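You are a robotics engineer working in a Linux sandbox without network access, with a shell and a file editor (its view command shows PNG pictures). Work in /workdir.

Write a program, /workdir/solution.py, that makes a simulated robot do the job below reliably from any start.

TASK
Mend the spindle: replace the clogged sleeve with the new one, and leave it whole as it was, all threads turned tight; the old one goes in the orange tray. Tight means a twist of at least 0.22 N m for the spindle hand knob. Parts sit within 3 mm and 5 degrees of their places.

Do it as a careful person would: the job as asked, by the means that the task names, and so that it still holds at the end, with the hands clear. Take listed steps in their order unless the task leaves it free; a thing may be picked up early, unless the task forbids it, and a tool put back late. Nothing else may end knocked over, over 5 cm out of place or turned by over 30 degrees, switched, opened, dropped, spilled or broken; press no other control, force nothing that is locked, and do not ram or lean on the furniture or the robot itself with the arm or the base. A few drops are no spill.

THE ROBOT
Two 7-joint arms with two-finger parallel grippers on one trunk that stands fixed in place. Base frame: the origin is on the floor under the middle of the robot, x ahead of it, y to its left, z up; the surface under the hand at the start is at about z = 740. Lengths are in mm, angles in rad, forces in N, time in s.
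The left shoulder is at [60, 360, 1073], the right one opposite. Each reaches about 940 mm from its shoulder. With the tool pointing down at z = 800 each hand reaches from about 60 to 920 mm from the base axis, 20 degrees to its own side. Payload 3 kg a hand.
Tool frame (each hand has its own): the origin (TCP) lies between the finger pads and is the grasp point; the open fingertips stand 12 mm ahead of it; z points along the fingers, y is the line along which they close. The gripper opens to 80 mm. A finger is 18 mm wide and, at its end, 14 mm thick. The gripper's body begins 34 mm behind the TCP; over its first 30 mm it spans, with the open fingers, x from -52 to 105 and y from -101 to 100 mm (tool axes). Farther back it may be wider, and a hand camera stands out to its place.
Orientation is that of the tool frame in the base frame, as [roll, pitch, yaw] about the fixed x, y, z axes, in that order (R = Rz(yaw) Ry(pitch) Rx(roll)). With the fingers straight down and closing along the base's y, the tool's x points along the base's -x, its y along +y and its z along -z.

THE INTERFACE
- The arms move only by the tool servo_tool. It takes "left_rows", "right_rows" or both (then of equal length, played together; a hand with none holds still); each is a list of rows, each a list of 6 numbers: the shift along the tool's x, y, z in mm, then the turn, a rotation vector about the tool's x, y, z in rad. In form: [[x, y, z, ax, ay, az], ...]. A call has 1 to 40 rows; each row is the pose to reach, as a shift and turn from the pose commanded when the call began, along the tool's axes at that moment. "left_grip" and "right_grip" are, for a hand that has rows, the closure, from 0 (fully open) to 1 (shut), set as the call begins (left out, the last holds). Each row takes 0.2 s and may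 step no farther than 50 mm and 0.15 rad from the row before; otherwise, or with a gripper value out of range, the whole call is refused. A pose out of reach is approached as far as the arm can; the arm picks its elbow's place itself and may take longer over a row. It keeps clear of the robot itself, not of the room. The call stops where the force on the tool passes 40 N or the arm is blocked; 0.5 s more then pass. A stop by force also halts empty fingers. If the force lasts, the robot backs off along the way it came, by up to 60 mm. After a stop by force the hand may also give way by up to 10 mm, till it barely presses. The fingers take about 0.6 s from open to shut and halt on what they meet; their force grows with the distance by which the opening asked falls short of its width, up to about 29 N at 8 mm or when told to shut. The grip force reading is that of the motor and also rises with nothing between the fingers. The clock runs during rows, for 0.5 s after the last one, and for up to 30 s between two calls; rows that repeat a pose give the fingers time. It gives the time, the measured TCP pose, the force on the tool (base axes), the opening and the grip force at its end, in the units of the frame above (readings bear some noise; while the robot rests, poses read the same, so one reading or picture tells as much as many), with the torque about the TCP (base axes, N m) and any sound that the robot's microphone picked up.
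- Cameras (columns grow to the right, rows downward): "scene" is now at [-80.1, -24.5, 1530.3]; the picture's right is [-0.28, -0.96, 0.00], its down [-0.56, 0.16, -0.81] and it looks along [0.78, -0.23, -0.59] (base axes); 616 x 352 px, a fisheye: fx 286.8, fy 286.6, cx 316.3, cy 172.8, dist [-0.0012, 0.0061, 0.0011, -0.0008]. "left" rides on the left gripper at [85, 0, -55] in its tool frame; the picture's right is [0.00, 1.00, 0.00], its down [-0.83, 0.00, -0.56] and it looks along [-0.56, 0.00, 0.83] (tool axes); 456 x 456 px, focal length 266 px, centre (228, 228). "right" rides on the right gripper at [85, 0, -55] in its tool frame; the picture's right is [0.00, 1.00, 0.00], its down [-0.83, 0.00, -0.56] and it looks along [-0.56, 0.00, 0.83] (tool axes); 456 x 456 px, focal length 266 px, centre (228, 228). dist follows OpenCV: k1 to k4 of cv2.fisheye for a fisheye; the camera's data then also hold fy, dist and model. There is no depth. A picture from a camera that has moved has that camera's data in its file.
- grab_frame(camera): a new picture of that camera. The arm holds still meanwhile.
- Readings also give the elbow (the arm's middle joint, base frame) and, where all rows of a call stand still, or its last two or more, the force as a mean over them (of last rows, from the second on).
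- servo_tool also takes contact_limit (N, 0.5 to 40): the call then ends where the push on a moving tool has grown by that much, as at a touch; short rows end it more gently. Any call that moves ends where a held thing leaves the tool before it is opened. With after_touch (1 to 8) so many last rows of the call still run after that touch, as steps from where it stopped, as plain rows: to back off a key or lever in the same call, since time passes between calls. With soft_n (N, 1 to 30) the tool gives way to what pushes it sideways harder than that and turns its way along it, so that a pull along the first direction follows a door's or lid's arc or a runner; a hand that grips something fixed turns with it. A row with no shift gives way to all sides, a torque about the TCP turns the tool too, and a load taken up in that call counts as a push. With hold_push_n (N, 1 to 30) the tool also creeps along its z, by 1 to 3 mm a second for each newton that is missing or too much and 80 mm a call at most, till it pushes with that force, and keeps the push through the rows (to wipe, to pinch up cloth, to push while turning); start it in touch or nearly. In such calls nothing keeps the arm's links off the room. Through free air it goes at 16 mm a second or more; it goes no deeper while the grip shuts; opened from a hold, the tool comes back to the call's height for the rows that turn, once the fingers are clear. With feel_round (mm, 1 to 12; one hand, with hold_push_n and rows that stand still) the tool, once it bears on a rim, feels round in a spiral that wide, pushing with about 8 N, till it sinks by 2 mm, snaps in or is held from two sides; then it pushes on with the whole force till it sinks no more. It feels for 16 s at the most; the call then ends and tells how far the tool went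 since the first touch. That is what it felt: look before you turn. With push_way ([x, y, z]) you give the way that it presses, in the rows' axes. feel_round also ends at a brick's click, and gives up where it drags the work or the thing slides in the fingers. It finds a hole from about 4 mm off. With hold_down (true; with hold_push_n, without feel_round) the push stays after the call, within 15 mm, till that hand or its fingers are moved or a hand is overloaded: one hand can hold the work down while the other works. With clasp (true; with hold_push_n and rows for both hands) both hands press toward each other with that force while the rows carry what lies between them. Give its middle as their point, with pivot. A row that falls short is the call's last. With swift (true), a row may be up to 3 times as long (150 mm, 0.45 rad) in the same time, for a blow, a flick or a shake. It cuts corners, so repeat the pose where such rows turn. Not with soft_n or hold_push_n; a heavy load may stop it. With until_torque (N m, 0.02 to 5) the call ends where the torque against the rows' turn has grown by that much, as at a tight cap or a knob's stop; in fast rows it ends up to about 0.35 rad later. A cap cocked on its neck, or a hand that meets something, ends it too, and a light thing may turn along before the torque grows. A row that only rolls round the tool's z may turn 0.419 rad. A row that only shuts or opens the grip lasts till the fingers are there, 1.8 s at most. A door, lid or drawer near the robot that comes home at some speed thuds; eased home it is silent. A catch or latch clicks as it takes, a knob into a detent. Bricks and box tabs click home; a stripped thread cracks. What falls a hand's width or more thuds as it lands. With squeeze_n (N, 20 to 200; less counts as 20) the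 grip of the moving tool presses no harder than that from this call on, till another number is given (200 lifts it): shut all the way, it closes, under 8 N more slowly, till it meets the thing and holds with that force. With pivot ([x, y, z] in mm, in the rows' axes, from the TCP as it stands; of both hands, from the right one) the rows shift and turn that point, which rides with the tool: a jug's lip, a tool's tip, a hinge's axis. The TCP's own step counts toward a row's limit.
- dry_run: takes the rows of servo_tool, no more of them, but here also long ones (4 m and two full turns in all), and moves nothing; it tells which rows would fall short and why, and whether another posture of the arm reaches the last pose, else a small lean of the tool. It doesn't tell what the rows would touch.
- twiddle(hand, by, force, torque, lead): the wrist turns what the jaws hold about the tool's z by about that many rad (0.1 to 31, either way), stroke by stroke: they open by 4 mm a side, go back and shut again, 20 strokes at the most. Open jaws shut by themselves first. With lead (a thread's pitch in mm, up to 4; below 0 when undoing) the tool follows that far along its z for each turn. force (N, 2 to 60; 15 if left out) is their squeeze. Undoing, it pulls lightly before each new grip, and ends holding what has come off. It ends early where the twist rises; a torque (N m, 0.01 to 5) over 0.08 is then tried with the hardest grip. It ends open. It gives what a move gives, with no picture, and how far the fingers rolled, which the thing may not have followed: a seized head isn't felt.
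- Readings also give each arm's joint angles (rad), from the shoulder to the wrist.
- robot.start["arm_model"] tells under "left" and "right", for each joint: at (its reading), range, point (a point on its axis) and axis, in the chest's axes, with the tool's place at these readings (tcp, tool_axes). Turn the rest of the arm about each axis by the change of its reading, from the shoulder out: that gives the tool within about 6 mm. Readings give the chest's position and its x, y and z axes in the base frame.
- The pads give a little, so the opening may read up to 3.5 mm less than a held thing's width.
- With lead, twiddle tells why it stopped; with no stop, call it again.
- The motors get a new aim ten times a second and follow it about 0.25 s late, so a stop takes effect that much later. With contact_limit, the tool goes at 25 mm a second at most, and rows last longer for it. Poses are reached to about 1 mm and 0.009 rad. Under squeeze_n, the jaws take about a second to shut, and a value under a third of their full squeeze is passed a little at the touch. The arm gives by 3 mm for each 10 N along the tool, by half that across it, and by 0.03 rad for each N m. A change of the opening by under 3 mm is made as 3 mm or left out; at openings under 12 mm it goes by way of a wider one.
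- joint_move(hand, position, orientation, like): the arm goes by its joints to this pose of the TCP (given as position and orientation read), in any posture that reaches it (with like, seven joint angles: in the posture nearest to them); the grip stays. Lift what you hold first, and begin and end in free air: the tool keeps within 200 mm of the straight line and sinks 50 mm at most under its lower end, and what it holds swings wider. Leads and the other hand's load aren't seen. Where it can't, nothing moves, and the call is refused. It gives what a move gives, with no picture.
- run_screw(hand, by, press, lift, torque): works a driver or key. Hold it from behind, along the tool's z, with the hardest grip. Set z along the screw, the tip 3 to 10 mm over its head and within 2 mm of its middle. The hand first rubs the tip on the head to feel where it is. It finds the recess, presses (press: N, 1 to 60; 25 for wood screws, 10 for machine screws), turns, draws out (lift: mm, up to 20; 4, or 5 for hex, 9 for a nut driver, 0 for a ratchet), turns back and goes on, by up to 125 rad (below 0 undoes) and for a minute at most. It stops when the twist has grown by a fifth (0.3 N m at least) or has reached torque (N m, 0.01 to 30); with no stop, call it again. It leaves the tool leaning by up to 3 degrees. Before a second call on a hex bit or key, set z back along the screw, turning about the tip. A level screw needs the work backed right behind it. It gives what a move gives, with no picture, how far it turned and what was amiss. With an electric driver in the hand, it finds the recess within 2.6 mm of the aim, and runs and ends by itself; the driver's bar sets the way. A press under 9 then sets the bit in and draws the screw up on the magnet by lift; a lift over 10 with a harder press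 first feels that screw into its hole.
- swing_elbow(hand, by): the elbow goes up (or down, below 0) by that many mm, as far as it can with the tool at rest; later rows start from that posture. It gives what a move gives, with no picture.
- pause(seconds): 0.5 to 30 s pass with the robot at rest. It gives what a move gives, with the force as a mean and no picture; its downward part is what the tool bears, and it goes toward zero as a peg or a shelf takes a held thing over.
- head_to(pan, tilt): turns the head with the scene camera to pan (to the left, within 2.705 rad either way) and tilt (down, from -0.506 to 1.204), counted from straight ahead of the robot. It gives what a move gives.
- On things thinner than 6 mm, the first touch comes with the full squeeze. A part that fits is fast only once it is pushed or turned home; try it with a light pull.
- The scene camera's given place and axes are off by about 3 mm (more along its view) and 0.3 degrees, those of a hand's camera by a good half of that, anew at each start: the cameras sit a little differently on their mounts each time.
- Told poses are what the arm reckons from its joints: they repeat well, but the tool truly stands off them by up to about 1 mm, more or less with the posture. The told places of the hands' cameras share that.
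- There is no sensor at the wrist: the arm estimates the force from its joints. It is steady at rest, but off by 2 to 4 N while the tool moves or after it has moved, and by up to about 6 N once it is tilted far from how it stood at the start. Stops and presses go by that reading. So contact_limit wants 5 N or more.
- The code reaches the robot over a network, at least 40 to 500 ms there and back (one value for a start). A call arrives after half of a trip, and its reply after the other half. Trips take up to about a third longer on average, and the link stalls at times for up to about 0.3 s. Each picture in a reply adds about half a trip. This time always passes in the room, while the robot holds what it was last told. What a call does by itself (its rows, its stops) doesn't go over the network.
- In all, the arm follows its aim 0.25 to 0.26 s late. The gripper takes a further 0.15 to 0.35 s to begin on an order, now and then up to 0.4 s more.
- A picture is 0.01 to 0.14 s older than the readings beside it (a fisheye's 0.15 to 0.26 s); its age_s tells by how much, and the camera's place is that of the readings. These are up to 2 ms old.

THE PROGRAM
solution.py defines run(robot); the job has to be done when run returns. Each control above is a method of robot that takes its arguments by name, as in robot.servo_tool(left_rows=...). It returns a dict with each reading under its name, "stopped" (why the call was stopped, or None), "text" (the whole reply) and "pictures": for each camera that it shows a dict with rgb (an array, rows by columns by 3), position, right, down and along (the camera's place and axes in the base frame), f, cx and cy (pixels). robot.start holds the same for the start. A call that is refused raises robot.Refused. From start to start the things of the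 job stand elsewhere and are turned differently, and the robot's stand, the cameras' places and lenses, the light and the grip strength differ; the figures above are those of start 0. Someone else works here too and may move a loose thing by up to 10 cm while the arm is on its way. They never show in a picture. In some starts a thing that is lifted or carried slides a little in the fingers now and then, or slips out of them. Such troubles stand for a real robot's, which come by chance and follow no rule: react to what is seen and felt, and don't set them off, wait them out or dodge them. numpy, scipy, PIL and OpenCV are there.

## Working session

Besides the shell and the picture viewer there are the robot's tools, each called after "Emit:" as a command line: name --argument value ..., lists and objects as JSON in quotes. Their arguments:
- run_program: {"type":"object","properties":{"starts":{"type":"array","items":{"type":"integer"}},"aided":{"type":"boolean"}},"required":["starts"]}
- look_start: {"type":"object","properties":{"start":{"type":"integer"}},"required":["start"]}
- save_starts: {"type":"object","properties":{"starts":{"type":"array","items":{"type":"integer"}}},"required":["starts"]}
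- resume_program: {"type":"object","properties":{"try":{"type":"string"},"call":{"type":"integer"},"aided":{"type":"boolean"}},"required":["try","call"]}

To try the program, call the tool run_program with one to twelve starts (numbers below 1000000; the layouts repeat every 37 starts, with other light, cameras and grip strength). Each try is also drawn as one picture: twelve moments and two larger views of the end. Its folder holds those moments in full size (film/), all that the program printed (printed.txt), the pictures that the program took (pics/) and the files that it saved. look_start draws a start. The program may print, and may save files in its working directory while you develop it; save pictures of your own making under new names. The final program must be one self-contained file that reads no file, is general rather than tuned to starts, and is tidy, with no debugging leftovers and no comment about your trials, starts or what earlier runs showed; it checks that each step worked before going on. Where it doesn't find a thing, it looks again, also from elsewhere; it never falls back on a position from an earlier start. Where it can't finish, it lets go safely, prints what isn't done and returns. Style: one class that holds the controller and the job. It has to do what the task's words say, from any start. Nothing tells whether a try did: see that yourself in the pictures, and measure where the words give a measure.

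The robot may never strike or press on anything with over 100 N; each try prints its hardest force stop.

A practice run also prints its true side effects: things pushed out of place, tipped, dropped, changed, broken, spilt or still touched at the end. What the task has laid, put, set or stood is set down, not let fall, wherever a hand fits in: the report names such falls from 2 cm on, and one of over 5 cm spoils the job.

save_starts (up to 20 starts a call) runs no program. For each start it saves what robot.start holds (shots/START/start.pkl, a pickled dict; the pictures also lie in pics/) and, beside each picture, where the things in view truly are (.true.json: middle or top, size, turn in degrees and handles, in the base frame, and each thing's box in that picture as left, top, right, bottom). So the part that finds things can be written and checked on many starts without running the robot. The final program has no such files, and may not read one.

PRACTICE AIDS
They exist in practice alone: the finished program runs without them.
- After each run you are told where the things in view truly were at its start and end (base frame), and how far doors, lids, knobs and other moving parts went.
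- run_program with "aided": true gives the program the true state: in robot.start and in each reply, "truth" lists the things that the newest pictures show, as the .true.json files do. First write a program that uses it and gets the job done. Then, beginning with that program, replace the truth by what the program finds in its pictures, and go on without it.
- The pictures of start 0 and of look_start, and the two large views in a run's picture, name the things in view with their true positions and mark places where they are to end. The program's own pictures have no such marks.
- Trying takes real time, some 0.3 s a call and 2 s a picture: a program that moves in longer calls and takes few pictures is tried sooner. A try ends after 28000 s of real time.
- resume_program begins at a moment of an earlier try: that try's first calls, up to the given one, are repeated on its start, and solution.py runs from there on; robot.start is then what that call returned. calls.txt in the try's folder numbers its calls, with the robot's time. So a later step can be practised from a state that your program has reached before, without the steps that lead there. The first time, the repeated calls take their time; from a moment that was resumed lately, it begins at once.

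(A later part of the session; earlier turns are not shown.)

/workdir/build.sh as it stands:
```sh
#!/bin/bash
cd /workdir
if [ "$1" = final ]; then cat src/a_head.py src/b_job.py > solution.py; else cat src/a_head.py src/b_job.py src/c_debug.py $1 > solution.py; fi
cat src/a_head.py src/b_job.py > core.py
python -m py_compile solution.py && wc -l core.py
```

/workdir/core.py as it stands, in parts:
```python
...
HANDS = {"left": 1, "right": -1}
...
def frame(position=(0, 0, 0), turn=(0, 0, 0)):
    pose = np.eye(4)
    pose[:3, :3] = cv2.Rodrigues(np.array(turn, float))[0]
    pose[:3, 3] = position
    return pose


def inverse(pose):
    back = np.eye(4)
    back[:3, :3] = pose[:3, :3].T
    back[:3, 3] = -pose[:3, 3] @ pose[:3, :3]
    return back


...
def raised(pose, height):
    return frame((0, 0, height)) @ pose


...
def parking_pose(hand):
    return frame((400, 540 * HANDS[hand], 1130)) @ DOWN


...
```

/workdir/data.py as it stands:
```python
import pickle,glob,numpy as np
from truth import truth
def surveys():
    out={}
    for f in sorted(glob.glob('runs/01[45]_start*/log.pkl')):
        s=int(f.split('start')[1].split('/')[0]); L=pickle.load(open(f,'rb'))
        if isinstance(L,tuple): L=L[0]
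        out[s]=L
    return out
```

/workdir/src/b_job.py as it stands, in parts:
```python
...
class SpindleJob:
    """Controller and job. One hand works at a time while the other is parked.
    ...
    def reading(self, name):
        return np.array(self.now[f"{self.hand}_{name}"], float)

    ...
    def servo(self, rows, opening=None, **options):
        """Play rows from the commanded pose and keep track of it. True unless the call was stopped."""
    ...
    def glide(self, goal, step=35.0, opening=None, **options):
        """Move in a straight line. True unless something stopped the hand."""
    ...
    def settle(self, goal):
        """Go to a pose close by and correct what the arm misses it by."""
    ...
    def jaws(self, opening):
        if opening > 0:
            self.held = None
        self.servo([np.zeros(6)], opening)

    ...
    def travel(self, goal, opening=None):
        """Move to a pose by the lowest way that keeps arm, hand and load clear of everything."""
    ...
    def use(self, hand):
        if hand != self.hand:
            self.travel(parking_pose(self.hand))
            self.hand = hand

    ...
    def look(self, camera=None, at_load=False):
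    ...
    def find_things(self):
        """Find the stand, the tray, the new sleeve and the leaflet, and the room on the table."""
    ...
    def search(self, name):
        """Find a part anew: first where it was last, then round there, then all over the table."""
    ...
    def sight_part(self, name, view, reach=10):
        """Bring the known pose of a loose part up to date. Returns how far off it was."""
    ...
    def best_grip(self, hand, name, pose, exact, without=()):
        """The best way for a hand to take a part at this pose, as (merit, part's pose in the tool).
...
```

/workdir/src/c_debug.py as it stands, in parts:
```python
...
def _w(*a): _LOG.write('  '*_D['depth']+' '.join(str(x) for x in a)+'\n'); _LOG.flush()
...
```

View /workdir/runs/017_start2/film.png

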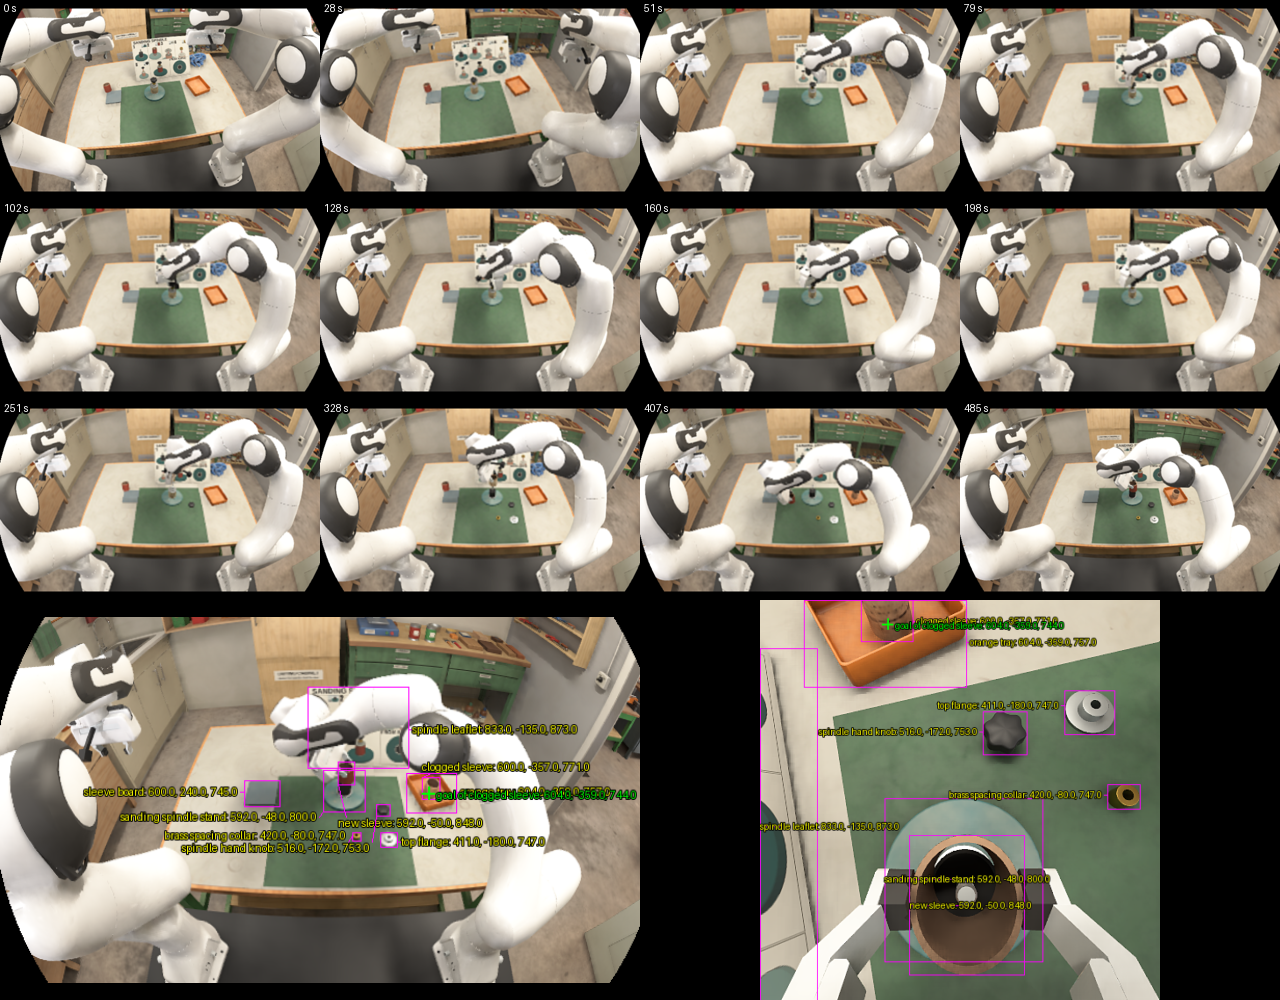

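```bash
cd /workdir && grep -n "scrap old" runs/017_start2/log.txt; awk '/> scrap old/{f=1} f' runs/017_start2/log.txt | grep -v " fit \[" | cut -c1-250 | sed -e 's/stand e[^;]*;//' | head -230
```

```text
413:> scrap old sleeve 
> scrap old sleeve 
  > take right old sleeve True 
    > travel T[592.1 -47.9 885. ][-0.17 -0.47 -0.87] 80 
      #170 t303 r 1r {'right_grip': 0.0} [409.9, -179.7, 835.2] tw -0.74 F [0.8, 1.8, 0.9] Tz 0.02 w 79.6  
      #171 t306 r 8r {'right_grip': 0.0} [592.2, -49.0, 886.0] tw -0.09 F [0.8, 0.7, 0.9] Tz 0.15 w 79.6  
    #172 look right   new sleeve e[-9.  -7.   5.5] tilt15 yaw124.0;
    > sight_spindle view 
    < sight_spindle 0.06
    > sight_seated old sleeve view 
    < sight_seated 0.54
    #173 t309 r 4r  [592.1, -48.6, 846.7] tw -0.09 F [1.7, -0.1, 3.5] Tz 0.27 w 79.6  
    #174 t310 r 1r  [591.9, -48.0, 844.7] tw -0.10 F [1.4, -0.2, 1.0] Tz 0.24 w 79.6  
    #175 t312 r 1r  [591.8, -47.5, 846.1] tw -0.10 F [1.8, -0.1, 0.2] Tz 0.13 w 79.6  
    #176 t313 r 5r {'contact_limit': 9} [592.3, -47.6, 821.8] tw -0.10 F [0.9, 1.8, 4.3] Tz 0.22 w 79.6  
    #177 t314 r 1r  [592.3, -47.6, 821.8] tw -0.10 F [1.3, 2.1, 4.5] Tz 0.21 w 79.6  
    #178 t316 r 1r  [592.4, -47.3, 821.3] tw -0.09 F [1.0, 1.5, 4.0] Tz 0.19 w 79.6  
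    #179 t317 r 1r  [592.2, -47.3, 821.3] tw -0.10 F [3.2, 3.3, 4.4] Tz 0.22 w 79.6  
    #180 t318 r 1r  [592.2, -47.3, 821.3] tw -0.10 F [3.2, 3.3, 4.4] Tz 0.23 w 79.6  
    #181 t319 r 1r  [592.1, -47.4, 821.5] tw -0.10 F [5.4, 6.0, 3.1] Tz 0.24 w 79.6  
    > close_on old sleeve True 
      #182 t321 r 1r {'right_grip': 1.0} [592.1, -47.3, 821.6] tw -0.09 F [3.9, 6.2, 5.1] Tz 0.15 w 49.7  
      #183 look right   old sleeve e[-0.2  0.   0. ] tilt0 yaw-140.0; new sleeve e[-9.  -7.   5.5] tilt15 yaw124.0;
      > sight_load view 
      < sight_load (0.66,T[-27.4   0.1  50.1][ 0.49 -0.   -0.87])
    #184 t327 r 22r  [591.1, -49.1, 928.3] tw -0.09 F [0.7, -0.1, 0.8] Tz 0.09 w 48.2  
  > put_in_tray 
    > check_load 
      #185 look right   old sleeve e[-1.1 -1.   0.7] tilt1 yaw-141.0; new sleeve e[-9.  -7.   5.5] tilt15 yaw124.0;
      > sight_load view 
      < sight_load (0.69,T[-30.1   0.2  50.3][ 0.51 -0.   -0.86])
    < check_load True
    > travel T[ 605.1 -365.   932.6][-0.36 -0.37 -0.86] 
      #186 t328 r 1r  [590.9, -49.3, 931.8] tw -0.09 F [0.9, 0.1, -0.5] Tz 0.22 w 48.2  
      #187 t332 r 13r  [603.8, -366.9, 931.6] tw 0.01 F [-0.1, 3.4, -0.1] Tz 0.28 w 48.2  
    #188 look right   old sleeve e[-0.   0.3 -0.5] tilt0 yaw-166.0; new sleeve e[-9.  -7.   5.5] tilt15 yaw124.0;
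    > likely_places tray (view) 
    < likely_places (T[ 600. -355.  740.][0. 0. 1.])
    > travel T[ 600.1 -355.   847.6][-0.36 -0.37 -0.86] 
      #189 t334 r 1r  [599.1, -356.1, 931.2] tw -0.00 F [2.3, 0.2, 1.2] Tz -0.1 w 48.2  
      #190 t335 r 4r  [599.9, -356.0, 846.4] tw -0.00 F [0.5, 1.9, 2.0] Tz 0.35 w 48.2  
    > check_load 
      #191 look right   old sleeve e[ 0.1  1.2 -0.7] tilt0 yaw-166.0; new sleeve e[-9.  -7.   5.5] tilt15 yaw124.0;
      > sight_load view 
      < sight_load (0.75,T[-29.8  -0.1  50.7][ 0.51 -0.   -0.86])
    < check_load False
    > set_down T[ 600. -355.  744.][0. 0. 1.] 
      #192 t338 r 8r {'contact_limit': 8} [599.8, -356.4, 807.2] tw -0.00 F [1.5, 1.0, 0.9] Tz 0.32 w 48.2  
      #193 t340 r 5r {'contact_limit': 6} [600.1, -355.9, 801.8] tw -0.01 F [1.7, 2.4, 1.1] Tz 0.21 w 48.2 STOP stopped in row 5 (right hand): the force on the tool changed by as much as was asked; the commanded pose now lies on the 
      #194 t342 r pause {'seconds': 0.8} [600.1, -356.0, 801.8] tw -0.00 F [1.7, 2.5, 1.2] Tz 0.21 w 48.2  
      > let_go T[ 600. -355.  744.][0. 0. 1.] 
        #195 t344 r 1r {'right_grip': 0.08125000000000004} [600.1, -356.0, 801.8] tw -0.00 F [1.8, 2.4, 0.9] Tz 0.21 w 73.4  
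        #196 t346 r 4r  [599.9, -356.3, 847.5] tw -0.00 F [3.2, 0.6, 0.0] Tz -0.04 w 73.4  
      #197 look right   old sleeve e[0.  2.  0.5] tilt0 yaw-166.0; new sleeve e[-9.  -7.   5.5] tilt15 yaw124.0;
      > sight_part old sleeve view 
      < sight_part 1.54
> mount new sleeve 
  > search new sleeve 
    > views_of [665.  280.  778.5] 
      > travel T[ 400. -540. 1130.][ 0.  0. -1.] 
        #198 t350 r 10r  [399.5, -539.4, 1131.2] tw -0.31 F [0.2, 3.1, -0.1] Tz 0.07 w 73.4  
      > travel T[633.2 248.2 910. ][ 0.  0. -1.] 80 
        #199 t353 l 11r {'left_grip': 0.0} [631.7, 245.9, 910.2] tw 0.19 F [0.4, 0.1, 0.5] Tz -0.12 w 79.9  
      #200 look left  
      > travel T[696.8 311.8 910. ][ 0.  0. -1.] 80 
        #201 t355 l 3r {'left_grip': 0.0} [697.3, 313.2, 909.6] tw 0.07 F [-0.3, -0.6, 0.6] Tz -0.15 w 79.9  
      #202 look left  
    < views_of (view,view)
    > locate new sleeve [665.  280.  778.5] (view,view) 
      > shows_colour new sleeve T[665.6 284.5 745.9][0.24 0.07 0.97] (view,view) 
      < shows_colour True
    < locate True
  > fetch new sleeve right True 
    > take left new sleeve False 
      > travel T[689.9 291.6 841.6][-0.24 -0.07 -0.97] 80 
        #203 t358 l 3r {'left_grip': 0.0} [690.3, 291.5, 842.2] tw 0.08 F [0.6, -1.3, -0.2] Tz -0.3 w 79.9  
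      #204 look left   new sleeve e[-1.6 -0.5 -0.5] tilt15 yaw124.0;
      > sight_part new sleeve view 
      < sight_part 0.71
      #205 t360 l 3r  [682.7, 290.3, 813.5] tw 0.09 F [0.4, -0.6, -0.3] Tz -0.07 w 79.9  
      #206 t361 l 1r  [682.8, 290.3, 812.2] tw 0.10 F [-0.6, 0.4, -1.4] Tz -0.14 w 79.9  
      #207 t362 l 1r  [683.0, 290.3, 812.6] tw 0.09 F [-1.2, 0.0, -0.4] Tz -0.23 w 79.9  
      #208 t363 l 1r  [683.3, 290.1, 813.2] tw 0.09 F [-1.1, -0.1, -0.8] Tz -0.22 w 79.9  
      #209 t364 l 1r  [682.0, 290.1, 813.0] tw 0.09 F [1.6, 0.6, -1.2] Tz -0.22 w 79.9  
      #210 t366 l 5r {'contact_limit': 9} [676.7, 288.2, 789.2] tw 0.10 F [-0.2, 0.4, -0.4] Tz -0.02 w 79.9  
      #211 t367 l 1r  [676.8, 288.2, 789.4] tw 0.10 F [-0.2, 0.4, -0.4] Tz -0.01 w 79.9  
      > close_on new sleeve False 
        #212 t369 l 1r {'left_grip': 1.0} [676.5, 288.2, 789.6] tw 0.10 F [0.5, 0.3, -1.0] Tz -0.01 w 44.6  heard: crack
        #213 look left   new sleeve e[-0.6  0.8  0. ] tilt16 yaw122.0;
        > sight_load view 
        < sight_load (0.46,T[-1.1  0.2 45.8][-0.01  0.   -1.  ])
      #214 t372 l 5r  [681.9, 289.7, 813.7] tw 0.09 F [-0.5, -0.5, -1.6] Tz -0.09 w 44.6  
    > put_aside right 
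      > check_load 
        #215 look left   new sleeve e[-0.4  0.5 -1.3] tilt16 yaw122.0;
        > sight_load view 
        < sight_load (0.47,T[-1.3  0.2 45.9][-0.01  0.   -1.  ])
      < check_load False
      > best_spot new sleeve T[-1.1  0.2 45.8][-0.01  0.   -1.  ] right 
      < best_spot T[540.  90. 740.][0. 0. 1.]
      > travel T[539.7  91.5 815.8][ 0.   -0.01 -1.  ] 
        #216 t373 l 1r  [682.8, 289.6, 815.9] tw 0.09 F [0.5, -0.4, -1.8] Tz 0.01 w 44.6  
        #217 t376 l 10r  [539.4, 91.9, 816.9] tw -0.28 F [-0.3, 0.5, 0.4] Tz -0.17 w 44.6  
      #218 look left   new sleeve e[-0.3  0.3 -0.4] tilt1 yaw79.0;
      > check_load 
        #219 look left   new sleeve e[-0.3  0.3 -0.4] tilt1 yaw79.0;
        > sight_load view 
        < sight_load (0.40,T[-2.   0.5 46.4][-0.01  0.   -1.  ])
      < check_load True
      > set_down T[540.  90. 740.][0. 0. 1.] 
        #220 t379 l 5r {'contact_limit': 8} [539.0, 91.3, 792.6] tw -0.27 F [0.4, -0.8, -0.7] Tz -0.01 w 44.6  
        #221 t381 l 6r {'contact_limit': 6} [539.7, 91.6, 785.1] tw -0.27 F [-0.1, -0.5, 0.0] Tz -0.09 w 44.6  
        > let_go T[540.  90. 740.][0. 0. 1.] 
          #222 t383 l 1r {'left_grip': 0.08125000000000004} [539.7, 91.6, 784.9] tw -0.27 F [0.7, 0.3, -0.5] Tz -0.14 w 73.4  
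          #223 t385 l 4r  [539.9, 91.7, 829.7] tw -0.27 F [-0.1, -1.6, -0.2] Tz -0.11 w 73.4  
        #224 look left  
        > sight_part new sleeve view 
        < sight_part 2.23
    > take right new sleeve True 
      > travel T[ 400.  540. 1130.][ 0.  0. -1.] 
        #225 t386 l 1r  [539.9, 91.7, 834.9] tw -0.27 F [0.8, -0.8, 1.1] Tz -0.25 w 73.4  
        #226 t390 l 14r  [399.0, 539.7, 1130.4] tw 0.30 F [1.2, -0.1, -0.7] Tz -0.01 w 73.4  
      > travel T[539.9  92.2 850. ][-0.   -0.5  -0.87] 80 
        #227 t395 r 18r {'right_grip': 0.0} [540.5, 91.9, 849.3] tw 0.03 F [0.5, 1.7, 2.2] Tz 0.26 w 79.9  
      #228 look right  
      > sight_part new sleeve view 
      < sight_part 1.78
      #229 t397 r 3r  [541.4, 90.4, 819.6] tw 0.03 F [-0.5, 1.8, 2.0] Tz 0.41 w 79.9  
      #230 t398 r 1r  [541.5, 90.2, 819.6] tw 0.03 F [-0.2, 1.6, 2.2] Tz 0.37 w 79.9  
      #231 t399 r 1r  [540.7, 90.9, 820.2] tw 0.03 F [0.6, 0.9, 2.8] Tz 0.19 w 79.9  
      #232 t401 r 5r {'contact_limit': 9} [540.7, 90.7, 795.4] tw 0.03 F [1.1, 1.4, 3.7] Tz 0.28 w 79.9  
      #233 t402 r 1r  [540.7, 90.8, 795.5] tw 0.03 F [1.2, 1.5, 3.6] Tz 0.29 w 79.9  
      > close_on new sleeve False 
        #234 t404 r 1r {'right_grip': 1.0} [540.7, 90.8, 795.5] tw 0.03 F [1.0, 1.7, 3.6] Tz 0.31 w 43.2  
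        #235 look right   new sleeve e[-0.3 -0.3 -0.5] tilt0 yaw79.0;
        > sight_load view 
        < sight_load (0.31,T[-32.5  -1.4  54.5][ 0.48  0.   -0.88])
      #236 t407 r 6r  [540.1, 91.0, 819.9] tw 0.03 F [0.3, 1.0, -0.3] Tz 0.26 w 43.2  
  > slip_on 
    > bring_over_shaft 
      > check_load 
        #237 look right   new sleeve e[ 1.3  0.2 -0.1] tilt0 yaw79.0;
        > sight_load view 
        < sight_load (0.44,T[-45.1  -0.1  46.9][ 0.68 -0.   -0.73])
      < check_load True
      > travel T[591.8 -49.2 941.8][-0.18 -0.67 -0.72] 
        #238 t410 r 6r  [541.1, 90.6, 966.6] tw 0.04 F [0.4, 0.5, 0.4] Tz 0.09 w 43.2  
        #239 t412 r 6r  [592.3, -49.0, 967.4] tw -0.00 F [0.3, 1.1, 2.5] Tz 0.25 w 43.2  
        #240 t413 r 2r  [592.2, -48.7, 942.1] tw -0.00 F [1.7, -0.4, 4.1] Tz 0.25 w 43.2  
      > check_load 
        #241 look right   new sleeve e[ 1.6  7.6 -1.2] tilt14 yaw64.0;
        > sight_load view 
        < sight_load (0.42,T[-44.7   0.1  47.3][ 0.68 -0.   -0.74])
      < check_load False
      #242 look right   new sleeve e[ 1.6  7.6 -2.2] tilt14 yaw64.0;
      > sight_spindle view 14 
      < sight_spindle 0.40
      > line_up -0.26 125.00 
        #243 t415 r 2r  [591.5, -48.9, 921.5] tw -0.00 F [0.7, 0.3, 3.2] Tz 0.36 w 43.2  
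        #244 t416 r 1r  [591.9, -49.2, 922.0] tw 0.00 F [0.2, -0.1, 3.4] Tz 0.31 w 43.2  
        > check_load 
          #245 look right   new sleeve e[ 2.   7.1 -1.3] tilt14 yaw64.0;
          > sight_load view 
          < sight_load (0.42,T[-45.    0.4  47.2][ 0.68 -0.   -0.74])
        < check_load False
        #246 look right   new sleeve e[ 2.   7.1 -2.3] tilt14 yaw64.0;
        > sight_spindle view 
        < sight_spindle 0.19
        #247 t419 r 1r  [591.7, -49.1, 921.8] tw 0.00 F [-0.1, 0.1, 3.4] Tz 0.33 w 43.2  
    < bring_over_shaft -0.26
    #248 t421 r 9r {'contact_limit': 10} [591.4, -49.3, 879.2] tw 0.00 F [2.5, -0.3, 4.5] Tz 0.15 w 43.2  
    > line_up -0.26 82.00 
      #249 t422 r 1r  [591.4, -49.2, 879.2] tw 0.00 F [2.8, -0.3, 4.0] Tz 0.15 w 43.2  
      > check_load 
        #250 look right   new sleeve e[ 1.5  7.1 -2.2] tilt14 yaw64.0;
        > sight_load view 
        < sight_load (0.44,T[-45.1  -0.   47.1][ 0.68 -0.   -0.74])
      < check_load False
      #251 look right   new sleeve e[ 1.5  7.1 -2.2] tilt14 yaw64.0;
      > sight_spindle view 
      < sight_spindle 0.16
      #252 t425 r 1r  [591.4, -49.1, 879.2] tw 0.00 F [2.8, 0.0, 3.9] Tz 0.12 w 43.2  
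    #253 t426 r 10r {'contact_limit': 6} [591.3, -48.9, 879.2] tw 0.00 F [3.0, 0.7, 2.5] Tz 0.12 w 43.2 STOP stopped in row 4 (right hand): the force on the tool changed by as much as was asked; the commanded pose now lies on the 
    #254 t428 r pause {'seconds': 0.8} [591.4, -49.1, 879.2] tw 0.00 F [2.9, 0.5, 2.5] Tz 0.14 w 43.2  
    #255 t429 r 1r {'contact_limit': 10} [591.4, -49.1, 879.2] tw -0.01 F [2.7, 0.3, 2.6] Tz 0.16 w 43.2  
    > line_up -0.26 82.00 
      #256 t430 r 1r  [591.4, -49.1, 879.2] tw -0.01 F [2.5, 0.4, 2.6] Tz 0.17 w 43.2  
      > check_load 
        #257 look right   new sleeve e[ 1.8  7.2 -2.1] tilt14 yaw64.0;
        > sight_load view 
        < sight_load (0.44,T[-44.7   0.2  47.4][ 0.67 -0.   -0.74])
      < check_load False
      #258 look right   new sleeve e[ 1.8  7.2 -2.1] tilt14 yaw64.0;
      > sight_spindle view 
      < sight_spindle 0.27
      #259 t432 r 1r  [591.4, -49.1, 879.2] tw -0.01 F [2.6, 0.4, 2.6] Tz 0.16 w 43.2  
    #260 t434 r 10r {'contact_limit': 6} [591.3, -49.0, 879.1] tw -0.01 F [2.7, 0.5, 2.7] Tz 0.16 w 43.2 STOP stopped in row 4 (right hand): the force on the tool changed by as much as was asked; the commanded pose now lies on the 
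    #261 t436 r pause {'seconds': 0.8} [591.4, -49.1, 879.1] tw -0.01 F [2.6, 0.5, 2.7] Tz 0.16 w 43.2  
    > feel_in 
      #262 t453 r 2r {'hold_push_n': 6, 'feel_round': 4, 'push_way': [-0.6867438401959114, 0.0026114925169644643, 0.726894819117461]} [597.3, -49.5, 874.1] tw 0.02 F [-1.3, 5.3, 9.8] Tz 0.42 w 42.8  the right tool went since the first touch: [5.9, -0
    #263 t454 r 2r {'contact_limit': 10} [591.0, -50.5, 876.0] tw 0.00 F [1.5, 2.0, 3.2] Tz 0.36 w 42.8  
    > line_up -0.26 82.00 
      #264 t455 r 1r  [591.0, -50.4, 876.1] tw 0.00 F [1.4, 2.0, 3.0] Tz 0.37 w 42.8  
      #265 t456 r 1r  [591.1, -49.3, 877.9] tw -0.01 F [1.4, 1.5, 2.3] Tz 0.32 w 42.8  
      #266 t458 r 1r  [591.3, -49.5, 879.3] tw -0.00 F [1.0, 1.7, 2.4] Tz 0.35 w 42.8  
      #267 t459 r 1r  [591.5, -49.0, 878.6] tw 0.00 F [0.8, 1.2, 1.9] Tz 0.33 w 42.8  
      #268 t460 r 1r  [592.0, -49.2, 878.7] tw -0.00 F [0.7, 1.8, 1.6] Tz 0.39 w 42.8  
      > check_load 
        #269 look right   new sleeve e[ 0.1  2.1 -1.6] tilt1 yaw64.0;
        > sight_load view 
        < sight_load (0.42,T[-46.7  -0.1  47.1][ 0.7   0.   -0.71])
      < check_load True
      #270 look right   new sleeve e[ 0.1  2.3 -3. ] tilt1 yaw64.0;
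      > sight_spindle view 
      < sight_spindle 0.20
      #271 t462 r 1r  [592.0, -48.7, 880.8] tw -0.01 F [0.5, 1.7, 1.5] Tz 0.27 w 42.8  
      #272 t463 r 1r  [591.8, -48.1, 879.3] tw -0.00 F [1.2, 0.2, 1.0] Tz 0.2 w 42.8  
      #273 t464 r 1r  [591.8, -48.0, 880.5] tw 0.00 F [0.3, 0.2, 0.7] Tz 0.19 w 42.8  
      > check_load 
        #274 look right   new sleeve e[ 0.7  2.5 -3.2] tilt2 yaw64.0;
        > sight_load view 
        < sight_load (0.43,T[-51.7   0.1  50.2][ 0.73  0.   -0.68])
      < check_load True
      #275 look right   new sleeve e[ 0.6  2.7 -8.9] tilt2 yaw64.0;
      > sight_spindle view 
      < sight_spindle 0.10
      #276 t466 r 1r  [591.4, -46.1, 886.4] tw -0.01 F [0.9, 0.8, 1.7] Tz 0.23 w 42.8  
      #277 t467 r 1r  [593.2, -47.1, 886.1] tw -0.01 F [-0.3, 1.4, 2.0] Tz 0.37 w 42.8  
      #278 t468 r 1r  [591.9, -47.5, 886.3] tw -0.00 F [-0.1, 1.3, 2.0] Tz 0.34 w 42.8  
      #279 t469 r 1r  [593.2, -46.3, 885.6] tw -0.01 F [0.3, 0.7, 2.2] Tz 0.2 w 42.8  
      #280 t470 r 1r  [592.0, -47.4, 885.8] tw -0.01 F [0.1, 1.5, 1.9] Tz 0.29 w 42.8  
```

```bash
cd /workdir && grep -r "crack" runs/*/printed.txt runs/*/log.txt | cut -c1-220; for s in 1 45 73 2; do echo == $s; grep -E "_grip': 1.0" runs/017_start$s/log.txt | cut -c1-200 | tail -4; grep -A6 "close_on old" runs/017_start$s/log.txt | grep "#" | grep -v look | cut -c1-200; done; grep -E " w 4[0-9]\.[0-9]" runs/0{0,1}*/printed.txt | cut -c1-230 | awk 'NR%3==1' | head -40
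```

```text
runs/017_start1/log.txt:    #188 t275 r 22r  [801.1, -54.8, 928.6] tw 1.39 F [-1.7, 2.5, -1.1] Tz 0.05 w 41.1  heard: crack
runs/017_start2/log.txt:        #212 t369 l 1r {'left_grip': 1.0} [676.5, 288.2, 789.6] tw 0.10 F [0.5, 0.3, -1.0] Tz -0.01 w 44.6  heard: crack
runs/017_start45/log.txt:    #182 t337 l 22r  [704.6, 75.0, 925.6] tw -0.65 F [2.4, 0.3, 0.6] Tz 0.21 w 44.3  heard: crack
runs/017_start45/log.txt:        #210 t381 r 1r {'right_grip': 1.0} [678.9, -166.0, 794.9] tw -0.04 F [-0.6, 1.3, 0.6] Tz 0.04 w 42.5  heard: crack
== 1
        #113 t182 r 1r {'right_grip': 1.0} [800.8, -52.3, 880.5] tw -2.58 F [-0.4, 3.4, -1.0] Tz 0.3 w 36.7  
      #142 t217 r 1r {'right_grip': 1.0} [800.9, -51.9, 848.0] tw -0.18 F [-2.3, -0.5, -0.9] Tz 0.15 w 21.2  
      #162 t240 r 1r {'right_grip': 1.0} [800.0, -52.7, 836.2] tw -0.18 F [-0.5, 0.5, 0.0] Tz 0.15 w 25.6  
      #186 t270 r 1r {'right_grip': 1.0} [800.8, -53.2, 822.9] tw 1.39 F [-3.7, 2.9, 3.1] Tz 0.18 w 49.5  
      #186 t270 r 1r {'right_grip': 1.0} [800.8, -53.2, 822.9] tw 1.39 F [-3.7, 2.9, 3.1] Tz 0.18 w 49.5  
== 45
      #130 t256 l 1r {'left_grip': 1.0} [703.2, 72.5, 847.9] tw -0.12 F [3.1, 0.4, 1.3] Tz 0.16 w 21.3  
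      #154 t292 l 1r {'left_grip': 1.0} [703.7, 72.5, 837.0] tw -0.12 F [2.0, 1.1, 0.9] Tz 0.18 w 26.6  
      #180 t331 l 1r {'left_grip': 1.0} [703.3, 71.6, 821.1] tw -0.65 F [2.5, -7.4, 5.4] Tz 0.35 w 50.1  
        #210 t381 r 1r {'right_grip': 1.0} [678.9, -166.0, 794.9] tw -0.04 F [-0.6, 1.3, 0.6] Tz 0.04 w 42.5  heard: crack
      #180 t331 l 1r {'left_grip': 1.0} [703.3, 71.6, 821.1] tw -0.65 F [2.5, -7.4, 5.4] Tz 0.35 w 50.1  
== 73
        #111 t175 l 1r {'left_grip': 1.0} [630.2, 75.9, 880.2] tw -2.58 F [-0.7, -0.4, 0.0] Tz -0.14 w 36.7  
      #133 t202 l 1r {'left_grip': 1.0} [630.1, 76.1, 847.6] tw 0.22 F [0.1, 0.2, 0.0] Tz -0.05 w 21.2  
      #158 t230 l 1r {'left_grip': 1.0} [630.6, 75.2, 837.4] tw 0.22 F [0.2, -1.0, -0.5] Tz -0.1 w 26.6  
      #186 t265 l 1r {'left_grip': 1.0} [630.3, 75.2, 820.7] tw 0.22 F [4.6, -6.3, 0.9] Tz -0.06 w 49.7  
      #186 t265 l 1r {'left_grip': 1.0} [630.3, 75.2, 820.7] tw 0.22 F [4.6, -6.3, 0.9] Tz -0.06 w 49.7  
== 2
      #156 t282 r 1r {'right_grip': 1.0} [591.7, -48.0, 837.4] tw -0.09 F [1.0, 1.3, 3.0] Tz 0.07 w 26.6  
      #182 t321 r 1r {'right_grip': 1.0} [592.1, -47.3, 821.6] tw -0.09 F [3.9, 6.2, 5.1] Tz 0.15 w 49.7  
        #212 t369 l 1r {'left_grip': 1.0} [676.5, 288.2, 789.6] tw 0.10 F [0.5, 0.3, -1.0] Tz -0.01 w 44.6  heard: crack
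        #234 t404 r 1r {'right_grip': 1.0} [540.7, 90.8, 795.5] tw 0.03 F [1.0, 1.7, 3.6] Tz 0.31 w 43.2  
      #182 t321 r 1r {'right_grip': 1.0} [592.1, -47.3, 821.6] tw -0.09 F [3.9, 6.2, 5.1] Tz 0.15 w 49.7  
runs/008_start2/printed.txt:grip g0.40 r [470.5, -69.3, 752.8] tilt [-0.002  0.002] yaw -0.002  F [0.5, 0.4, 1.4] T [-0.12, 0.0, 0.27] w 47.9 0.1 t 178.6
runs/008_start2/printed.txt:move [592. -48. 920.] r [592.6, -48.3, 919.8] tilt [-0.002 -0.002] yaw -0.001  F [2.0, 0.7, 0.0] T [-0.14, 0.22, 0.09] w 47.9 0.0 t 184.1
runs/009_start2/printed.txt:grip g1.00 r [592.2, -47.9, 827.3] tilt [-0.006  0.002] yaw 0.006  F [0.9, 0.5, 1.7] T [-0.04, -0.03, 0.08] w 49.7 30.3 t 261.4
runs/009_start2/printed.txt:rows r [592.2, -47.8, 833.2] tilt [-0.006  0.002] yaw 0.006  F [0.9, 0.7, -1.4] T [-0.25, -0.04, 0.16] w 48.2 26.2 t 267.3
runs/010_start2/printed.txt:move [592. -48. 890.] r [592.6, -48.2, 890.7] tilt [-0.006  0.002] yaw 0.006  F [1.1, 2.3, 1.7] T [-0.1, -0.02, 0.24] w 48.2 25.8 t 275.3
runs/010_start2/printed.txt:move [592. -48. 886.] r [591.9, -47.8, 885.4] tilt [-0.005  0.001] yaw 0.006  F [0.3, 1.4, 0.6] T [-0.17, -0.12, -0.01] w 48.2 26.5 t 279.7
runs/010_start2/printed.txt:move [592. -48. 900.] r [592.7, -47.6, 900.5] tilt [-0.002  0.   ] yaw -0.002  F [1.5, -0.1, 0.3] T [-0.09, 0.06, -0.1] w 48.2 0.0 t 337.1
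runs/010_start2/printed.txt:move [470.  -70.  753.5] r [469.7, -70.0, 753.2] tilt [-0.002  0.002] yaw -0.002  F [1.4, 0.0, 1.6] T [-0.14, 0.16, 0.12] w 48.2 0.1 t 343.2
```

```bash
cd /workdir && cat > lg.sh <<'E'
#!/bin/bash
# usage: lg.sh run start from-pattern [nlines] [fit]
f=runs/$1_start$2/log.txt
if [ -z "$5" ]; then awk -v p="$3" '$0~p{f=1} f' $f | grep -v "^ *fit \["; else awk -v p="$3" '$0~p{f=1} f' $f; fi | sed -e "s/{'[a-z]*_grip': 0.0} //" -e "s/'[a-z]*_grip'/g/" -e "s/'contact_limit'/cl/" -e 's/STOP stopped in row \([0-9]*\) ([a-z]* hand): the force on the tool changed.*/STOP\1 touch/' -e 's/^ *//' | grep -v -E "^> (sight_load|check_load|sight_spindle|sight_part|sight_seated)" | cut -c1-${W:-170} | head -${4:-60}
E
chmod +x lg.sh; ./lg.sh 017 73 "> close_on old" 60 fit
```

```text
> close_on old sleeve True 
#186 t265 l 1r {g: 1.0} [630.3, 75.2, 820.7] tw 0.22 F [4.6, -6.3, 0.9] Tz -0.06 w 49.7  
#187 look left  stand e[-0.1 -0.2  0. ] tilt0 yaw-89.0; old sleeve e[ 1.  -0.2 -0.7] tilt0 yaw-89.0; new sleeve e[-5.  -5.   0.5] tilt0 yaw-90.0;
fit ['old sleeve'] q 0.69 [-0.45  0.39  0.    0.    0.    0.  ] 
fit ['old sleeve'] q 0.64 [ 0.57 -0.02 -0.55 -0.03 -0.16  0.  ] 
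< sight_load (0.64,T[-26.8  -0.5  49.3][ 0.5   0.   -0.87])
#188 t270 l 22r  [627.7, 77.7, 927.9] tw 0.22 F [-0.5, 0.2, -2.1] Tz -0.04 w 45.7  
> put_aside right 
#189 look left  stand e[ 2.9 -1.2  0. ] tilt0 yaw-91.0; old sleeve e[-1.   0.5  1.5] tilt1 yaw-91.0; new sleeve e[-5.  -5.   0.5] tilt0 yaw-90.0;
fit ['old sleeve'] q 0.36 [-3.68 -0.37  2.62  0.01 -0.39  0.  ] 
fit ['old sleeve'] q 0.48 [-4.97  0.04  2.85  0.   -0.78  0.  ] 
fit ['old sleeve'] q 0.30 [ 0.81 -0.24  0.41 -0.   -2.94  0.  ] 
fit ['old sleeve'] q 0.20 [ 1.4  -0.2  -1.34  0.01 -2.61  0.  ] 
fit ['old sleeve'] q 0.40 [-2.11  0.19  0.06 -0.   -0.72 -0.  ] 
< sight_load (0.48,T[-34.4  -0.4  55.3][ 0.51  0.   -0.86])
< check_load True
> best_spot old sleeve T[-34.8  -0.4  55.9][ 0.51  0.01 -0.86] right 
< best_spot T[610. -70. 740.][0. 0. 1.]
> travel T[611.4 -69.3 835.9][ 0.44  0.25 -0.86] 
#190 t271 l 2r  [627.5, 78.0, 952.3] tw 0.22 F [-0.3, -0.5, -0.4] Tz -0.01 w 45.7  
#191 t275 l 15r  [611.5, -69.4, 953.8] tw -1.17 F [-0.7, -0.2, 0.4] Tz -0.14 w 45.7  
#192 t276 l 5r  [611.6, -69.6, 837.1] tw -1.17 F [-0.1, -1.5, 1.1] Tz -0.04 w 45.7  
#193 look left  stand e[ 2.9 -1.2  0. ] tilt0 yaw-91.0; old sleeve e[-1.7 -1.4 -7.3] tilt1 yaw178.0; new sleeve e[-5.  -5.   0.5] tilt0 yaw-90.0;
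#194 look left  stand e[ 2.9 -1.2  0. ] tilt0 yaw-91.0; old sleeve e[-1.7 -1.4 -7.3] tilt1 yaw178.0; new sleeve e[-5.  -5.   0.5] tilt0 yaw-90.0;
fit ['old sleeve'] q 0.48 [-0.05 -0.38  0.75  0.02 -0.23 -0.  ] 
fit ['old sleeve'] q 0.48 [ 1.62 -0.36 -2.18  0.02 -0.41  0.  ] 
fit ['old sleeve'] q 0.47 [ 1.88 -0.36 -4.17  0.05  1.38  0.  ] 
fit ['old sleeve'] q 0.46 [-1.07 -0.37  1.6   0.03 -9.75 -0.  ] 
fit ['old sleeve'] q 0.59 [ 2.07 -0.32  0.3   0.01 -0.04 -0.  ] 
< sight_load (0.59,T[-43.7  -0.8  49.3][ 0.67  0.   -0.74])
< check_load True
> set_down T[610. -70. 740.][0. 0. 1.] 
#195 t278 l 5r {cl: 8} [610.4, -70.6, 813.5] tw -1.17 F [-0.6, -0.6, 0.2] Tz -0.03 w 45.7  
#196 t280 l 6r {cl: 6} [610.6, -70.6, 805.5] tw -1.17 F [-0.9, -0.4, 1.2] Tz -0.12 w 45.7  
> let_go T[610. -70. 740.][0. 0. 1.] 
#197 t281 l 1r {g: 0.08125000000000004} [610.1, -71.1, 805.7] tw -1.17 F [-0.3, -0.5, 1.8] Tz -0.05 w 73.8  
#198 t282 l 4r  [610.1, -71.0, 850.4] tw -1.17 F [-0.1, -1.1, 1.4] Tz 0.03 w 73.8  
#199 look left  stand e[ 2.9 -1.2  0. ] tilt0 yaw-91.0; old sleeve e[-12.   -7.    0.5] tilt0 yaw179.0; new sleeve e[-5.  -5.   0.5] tilt0 yaw-90.0;
fit ['old sleeve'] q 0.56 [0.72 2.24 0.   0.   0.   0.  ] 
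< sight_part 14.82
> in_tray old sleeve 
< in_tray False
> fetch old sleeve right False 
> take right old sleeve False 
> travel T[ 400.  540. 1130.][ 0.  0. -1.] 
#200 t288 l 20r  [420.8, 484.5, 1104.4] tw 0.21 F [0.4, -0.8, -1.2] Tz -0.07 w 73.8  
#201 t290 l 2r  [400.9, 539.7, 1129.4] tw 0.30 F [-0.6, -1.3, 0.5] Tz -0.16 w 73.8  
> travel T[622.3 -61.7 839. ][ 0.  0. -1.] 80 
#202 t294 r 16r [622.9, -62.4, 840.0] tw 0.30 F [1.1, -0.4, -0.4] Tz 0.01 w 79.9  
#203 look right  stand e[ 2.9 -1.2  0. ] tilt0 yaw-91.0; old sleeve e[22.3 66.3  0.5] tilt0 yaw179.0; new sleeve e[-5.  -5.   0.5] tilt0 yaw-90.0;
fit ['old sleeve'] q 0.06 [-0.19  0.06  0.    0.    0.    0.  ] 
! sight_part RuntimeError('the old sleeve is not where it was')
! take RuntimeError('the old sleeve is not where it was')
! fetch RuntimeError('the old sleeve is not where it was')
! scrap RuntimeError('the old sleeve is not where it was')
Traceback (most recent call last):
File "solution.py", line 1461, in run
try: _run(robot)
~~~~^^^^^^^
File "solution.py", line 1402, in run
```

```bash
cd /workdir && ls runs/017_start73/pics | tail -8; cat v14.py | head -30; sed -n 1,60p dev.py
```

```text
224_left.json
224_left.png
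225_left.json
225_left.png
230_left.json
230_left.png
235_right.json
235_right.png
import pickle,sys,numpy as np
from PIL import Image
def sheet(ims,cols,out,scale=1):
    w=max(i.shape[1] for i in ims);h=max(i.shape[0] for i in ims)
    W=np.zeros((h*((len(ims)+cols-1)//cols),w*cols,3),np.uint8)
    for k,i in enumerate(ims): W[h*(k//cols):h*(k//cols)+i.shape[0],w*(k%cols):w*(k%cols)+i.shape[1]]=i
    I=Image.fromarray(W)
    if scale!=1: I=I.resize((int(I.width*scale),int(I.height*scale)),Image.LANCZOS)
    I.save(out)
if __name__=='__main__':
  for s in (1,28,26,10,13,27):
    L=pickle.load(open(f'runs/014_start{s}/log.pkl','rb'))
    print(s,[(l['tag'],l['cam'][0]) for l in L])
    sheet([l['pic']['rgb'] for l in L if l['tag'] in 'AB'],4,f'pics/ab{s}.png')
    sheet([l['pic']['rgb'] for l in L if l['tag'] in ('stand','new','tray')],5,f'pics/st{s}.png',0.85)
  sheet([[l['pic']['rgb'] for l in pickle.load(open(f'runs/014_start{s}/log.pkl','rb')) if l['tag']=='S'][0] for s in (1,28,26,10,13,27)],3,'pics/S.png')
  from mont import mont
  mont([f'pics/ab{s}.png' for s in (1,28,26,10)],'pics/ab.png',1,0.9)
import sys,numpy as np,cv2,time
sys.path.insert(0,'/workdir/src')
from a_head import *
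from data import *
np.set_printoptions(precision=2,suppress=True,linewidth=200)
def mask_hand(view,tool,w):
    for s in(-1,1):
        blank_out(view,apply(tool,lattice([-10,10],s*(w/2+np.array([0,15])),[-10,12])))
        blank_out(view,apply(tool,np.r_[lattice([-11,11],s*(w/2+np.array([3,18])),[0]),lattice([-14,14],s*(w/2+np.array([4,42])),[-45])]))
    view['open'][440:]=0
def tool_of(l):
    T=np.eye(4); T[:3,3],T[:3,:3]=l['pose']; return T
def views_of(L):
    W={l['cam']:white_of(l['pic']['rgb']) for l in L[::-1] if l['tag'] in('A','S')}
    V=[]
    for l in L:
        v=make_view(l['pic'],W[l['cam']]); v['tag']=l['tag']; v['cam']=l['cam']
        if l['cam']!='scene': v['tool']=tool_of(l); mask_hand(v,v['tool'],80)
        V.append(v)
    return V
def overlay(view,bodies,others=(),k=3,size=200,centre=None):
    P,N=visible_edges(view,bodies,others); uv=project(view,P)
    im=(255*(np.clip(view['image'],0,255)/255)**0.8*(0.6+0.4*view['open'][...,None])).astype(np.uint8)
    im=cv2.resize(im,None,fx=k,fy=k,interpolation=cv2.INTER_CUBIC)
    for u in uv: cv2.circle(im,tuple(np.round((u+0.5)*k-0.5).astype(int)),1,(255,0,255),-1)
    c=(uv.min(0)+uv.max(0))/2 if len(uv) else np.array([228,228])
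    c=np.clip(c.astype(int),size//2,np.array(view['open'].shape[::-1])-size//2)
    return im[(c[1]-size//2)*k:(c[1]+size//2)*k,(c[0]-size//2)*k:(c[0]+size//2)*k]
def stack(T,names=('old sleeve','flange','collar','knob'),yaw=0):
    return [('stand',T)]+[(n,T@frame((0,0,SEATS[n]),(0,0,yaw))) for n in names]
def yaw_of(T): return np.degrees(np.arctan2(T[1,0],T[0,0]))
import a_head
def calibrate(V,S):
    A=[];b=[]
    for v in V[:4]:
        sc,M=slide_search([v],stack(S,('old sleeve','flange','collar')),[],18)
        A.append(np.c_[np.eye(2),-v['pose'][:2,:2]]); b.append(M[:2,3])
    x=np.linalg.lstsq(np.concatenate(A),np.concatenate(b),rcond=None)[0]
    S=frame((*x[:2],0))@S; C0=frame((*x[2:],0))
    V=[{**v,'pose':v['pose']@C0} for v in V]
    a=max((slide_search(V[:4],stack(S,('knob',),a)[1:],[],1.2)[0],a) for a in np.arange(0,1.047,0.087))[1]
    S=S@yawed(a)
    q,M,C=fit_edges(V,stack(S),[],S,(3,3,0,0,0,.2),(2,2,2,.004,.004,.004))
    return q,M@S,C0@C
def profile_rows(view,bodies,keys,others=()):
    # residuals and derivatives w.r.t. profile corners
    out=[]
    for k,(n,T) in enumerate(bodies):
        P,N=visible_edges(view,[(n,T)],[b for j,b in enumerate(bodies) if j!=k]+list(others))
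        if not len(P): continue
        uv=project(view,P); g,st=nearest_edges(view,uv,N,2)
        q=apply(inverse(T),P); r=np.hypot(q[:,0],q[:,1]); e=np.c_[q[:,:2]/r[:,None],0*r]@T[:3,:3].T
        wave=np.cos(6*np.arctan2(q[:,1],q[:,0]))*(r>15)*(n=='knob'); r=r/(1-a_head.LOBES*wave)
        dr=np.sum((project(view,P+.01*e)-uv)*N,1)/.01; dz=np.sum((project(view,P+.01*T[:3,2])-uv)*N,1)/.01
        c=np.array(PROFILES[n],float); d=np.roll(c,-1,0)-c; rz=np.c_[r,q[:,2]]
        t=np.clip(np.sum((rz[:,None]-c)*d,-1)/np.sum(d*d,1),0,1); j=np.linalg.norm(c+t[...,None]*d-rz[:,None],axis=-1).argmin(1); t=t[np.arange(len(j)),j]
        J=np.zeros((len(P),len(keys)+1)); i=np.arange(len(P)); nn=n.split()[-1]
        for jj,w in((j,1-t),((j+1)%len(c),t)):
            for ax,dd in((0,dr),(1,dz)):
                np.add.at(J,(i,[keys[nn,ax,c[m,ax]] for m in jj]),w*dd)
```

```bash
cd /workdir && cat > src/x1.py <<'E'

def _exp(self):
    for self.hand in HANDS:
        self.glide(raised(self.pose(), max(0, 1130 - self.pose()[2, 3])))
        self.glide(parking_pose(self.hand))
    self.find_things()
    name='new sleeve'
    self.places[name] = raised(self.places[name], 11)
    self.search(name)
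    pose=self.places[name]
    rating, hand = max((self.best_grip(other, name, pose, True)[0], other) for other in HANDS)
    self.use(hand)
    rating, grip, pose = self.best_grip(hand, name, pose, rating>0)
    tool=pose@inverse(grip)
    self.travel(frame(50*pose[:3,2])@tool,80)
    self.sight_part(name,self.look()); pose=self.places[name]; tool=pose@inverse(grip)
    self.glide(tool,8); self.settle(tool)
    def rep(tag):
        _w('XX',tag,'w',self.reading('grip_width'),'f',self.reading('finger_force'),'crack' if 'crack' in self.now['text'] else '')
    for asked in (51,50,49.5,49,48.5,48,47,46,45,'s20','s23','s26','s200'):
        self.jaws(60)
        if isinstance(asked,str): self.servo([np.zeros(6)],0,squeeze_n=int(asked[1:]))
        else: self.jaws(asked)
        rep(asked)
        self.glide(raised(tool,15),5); rep('up')
        self.look(); T={t['name']:t for t in self.now['truth']}['new sleeve']; _w('XX truth',T['centre'],T.get('tilt'))
        self.glide(tool,5)
SpindleJob.run=_exp
E
./build.sh src/x1.py
```

```text
1402 core.py
```

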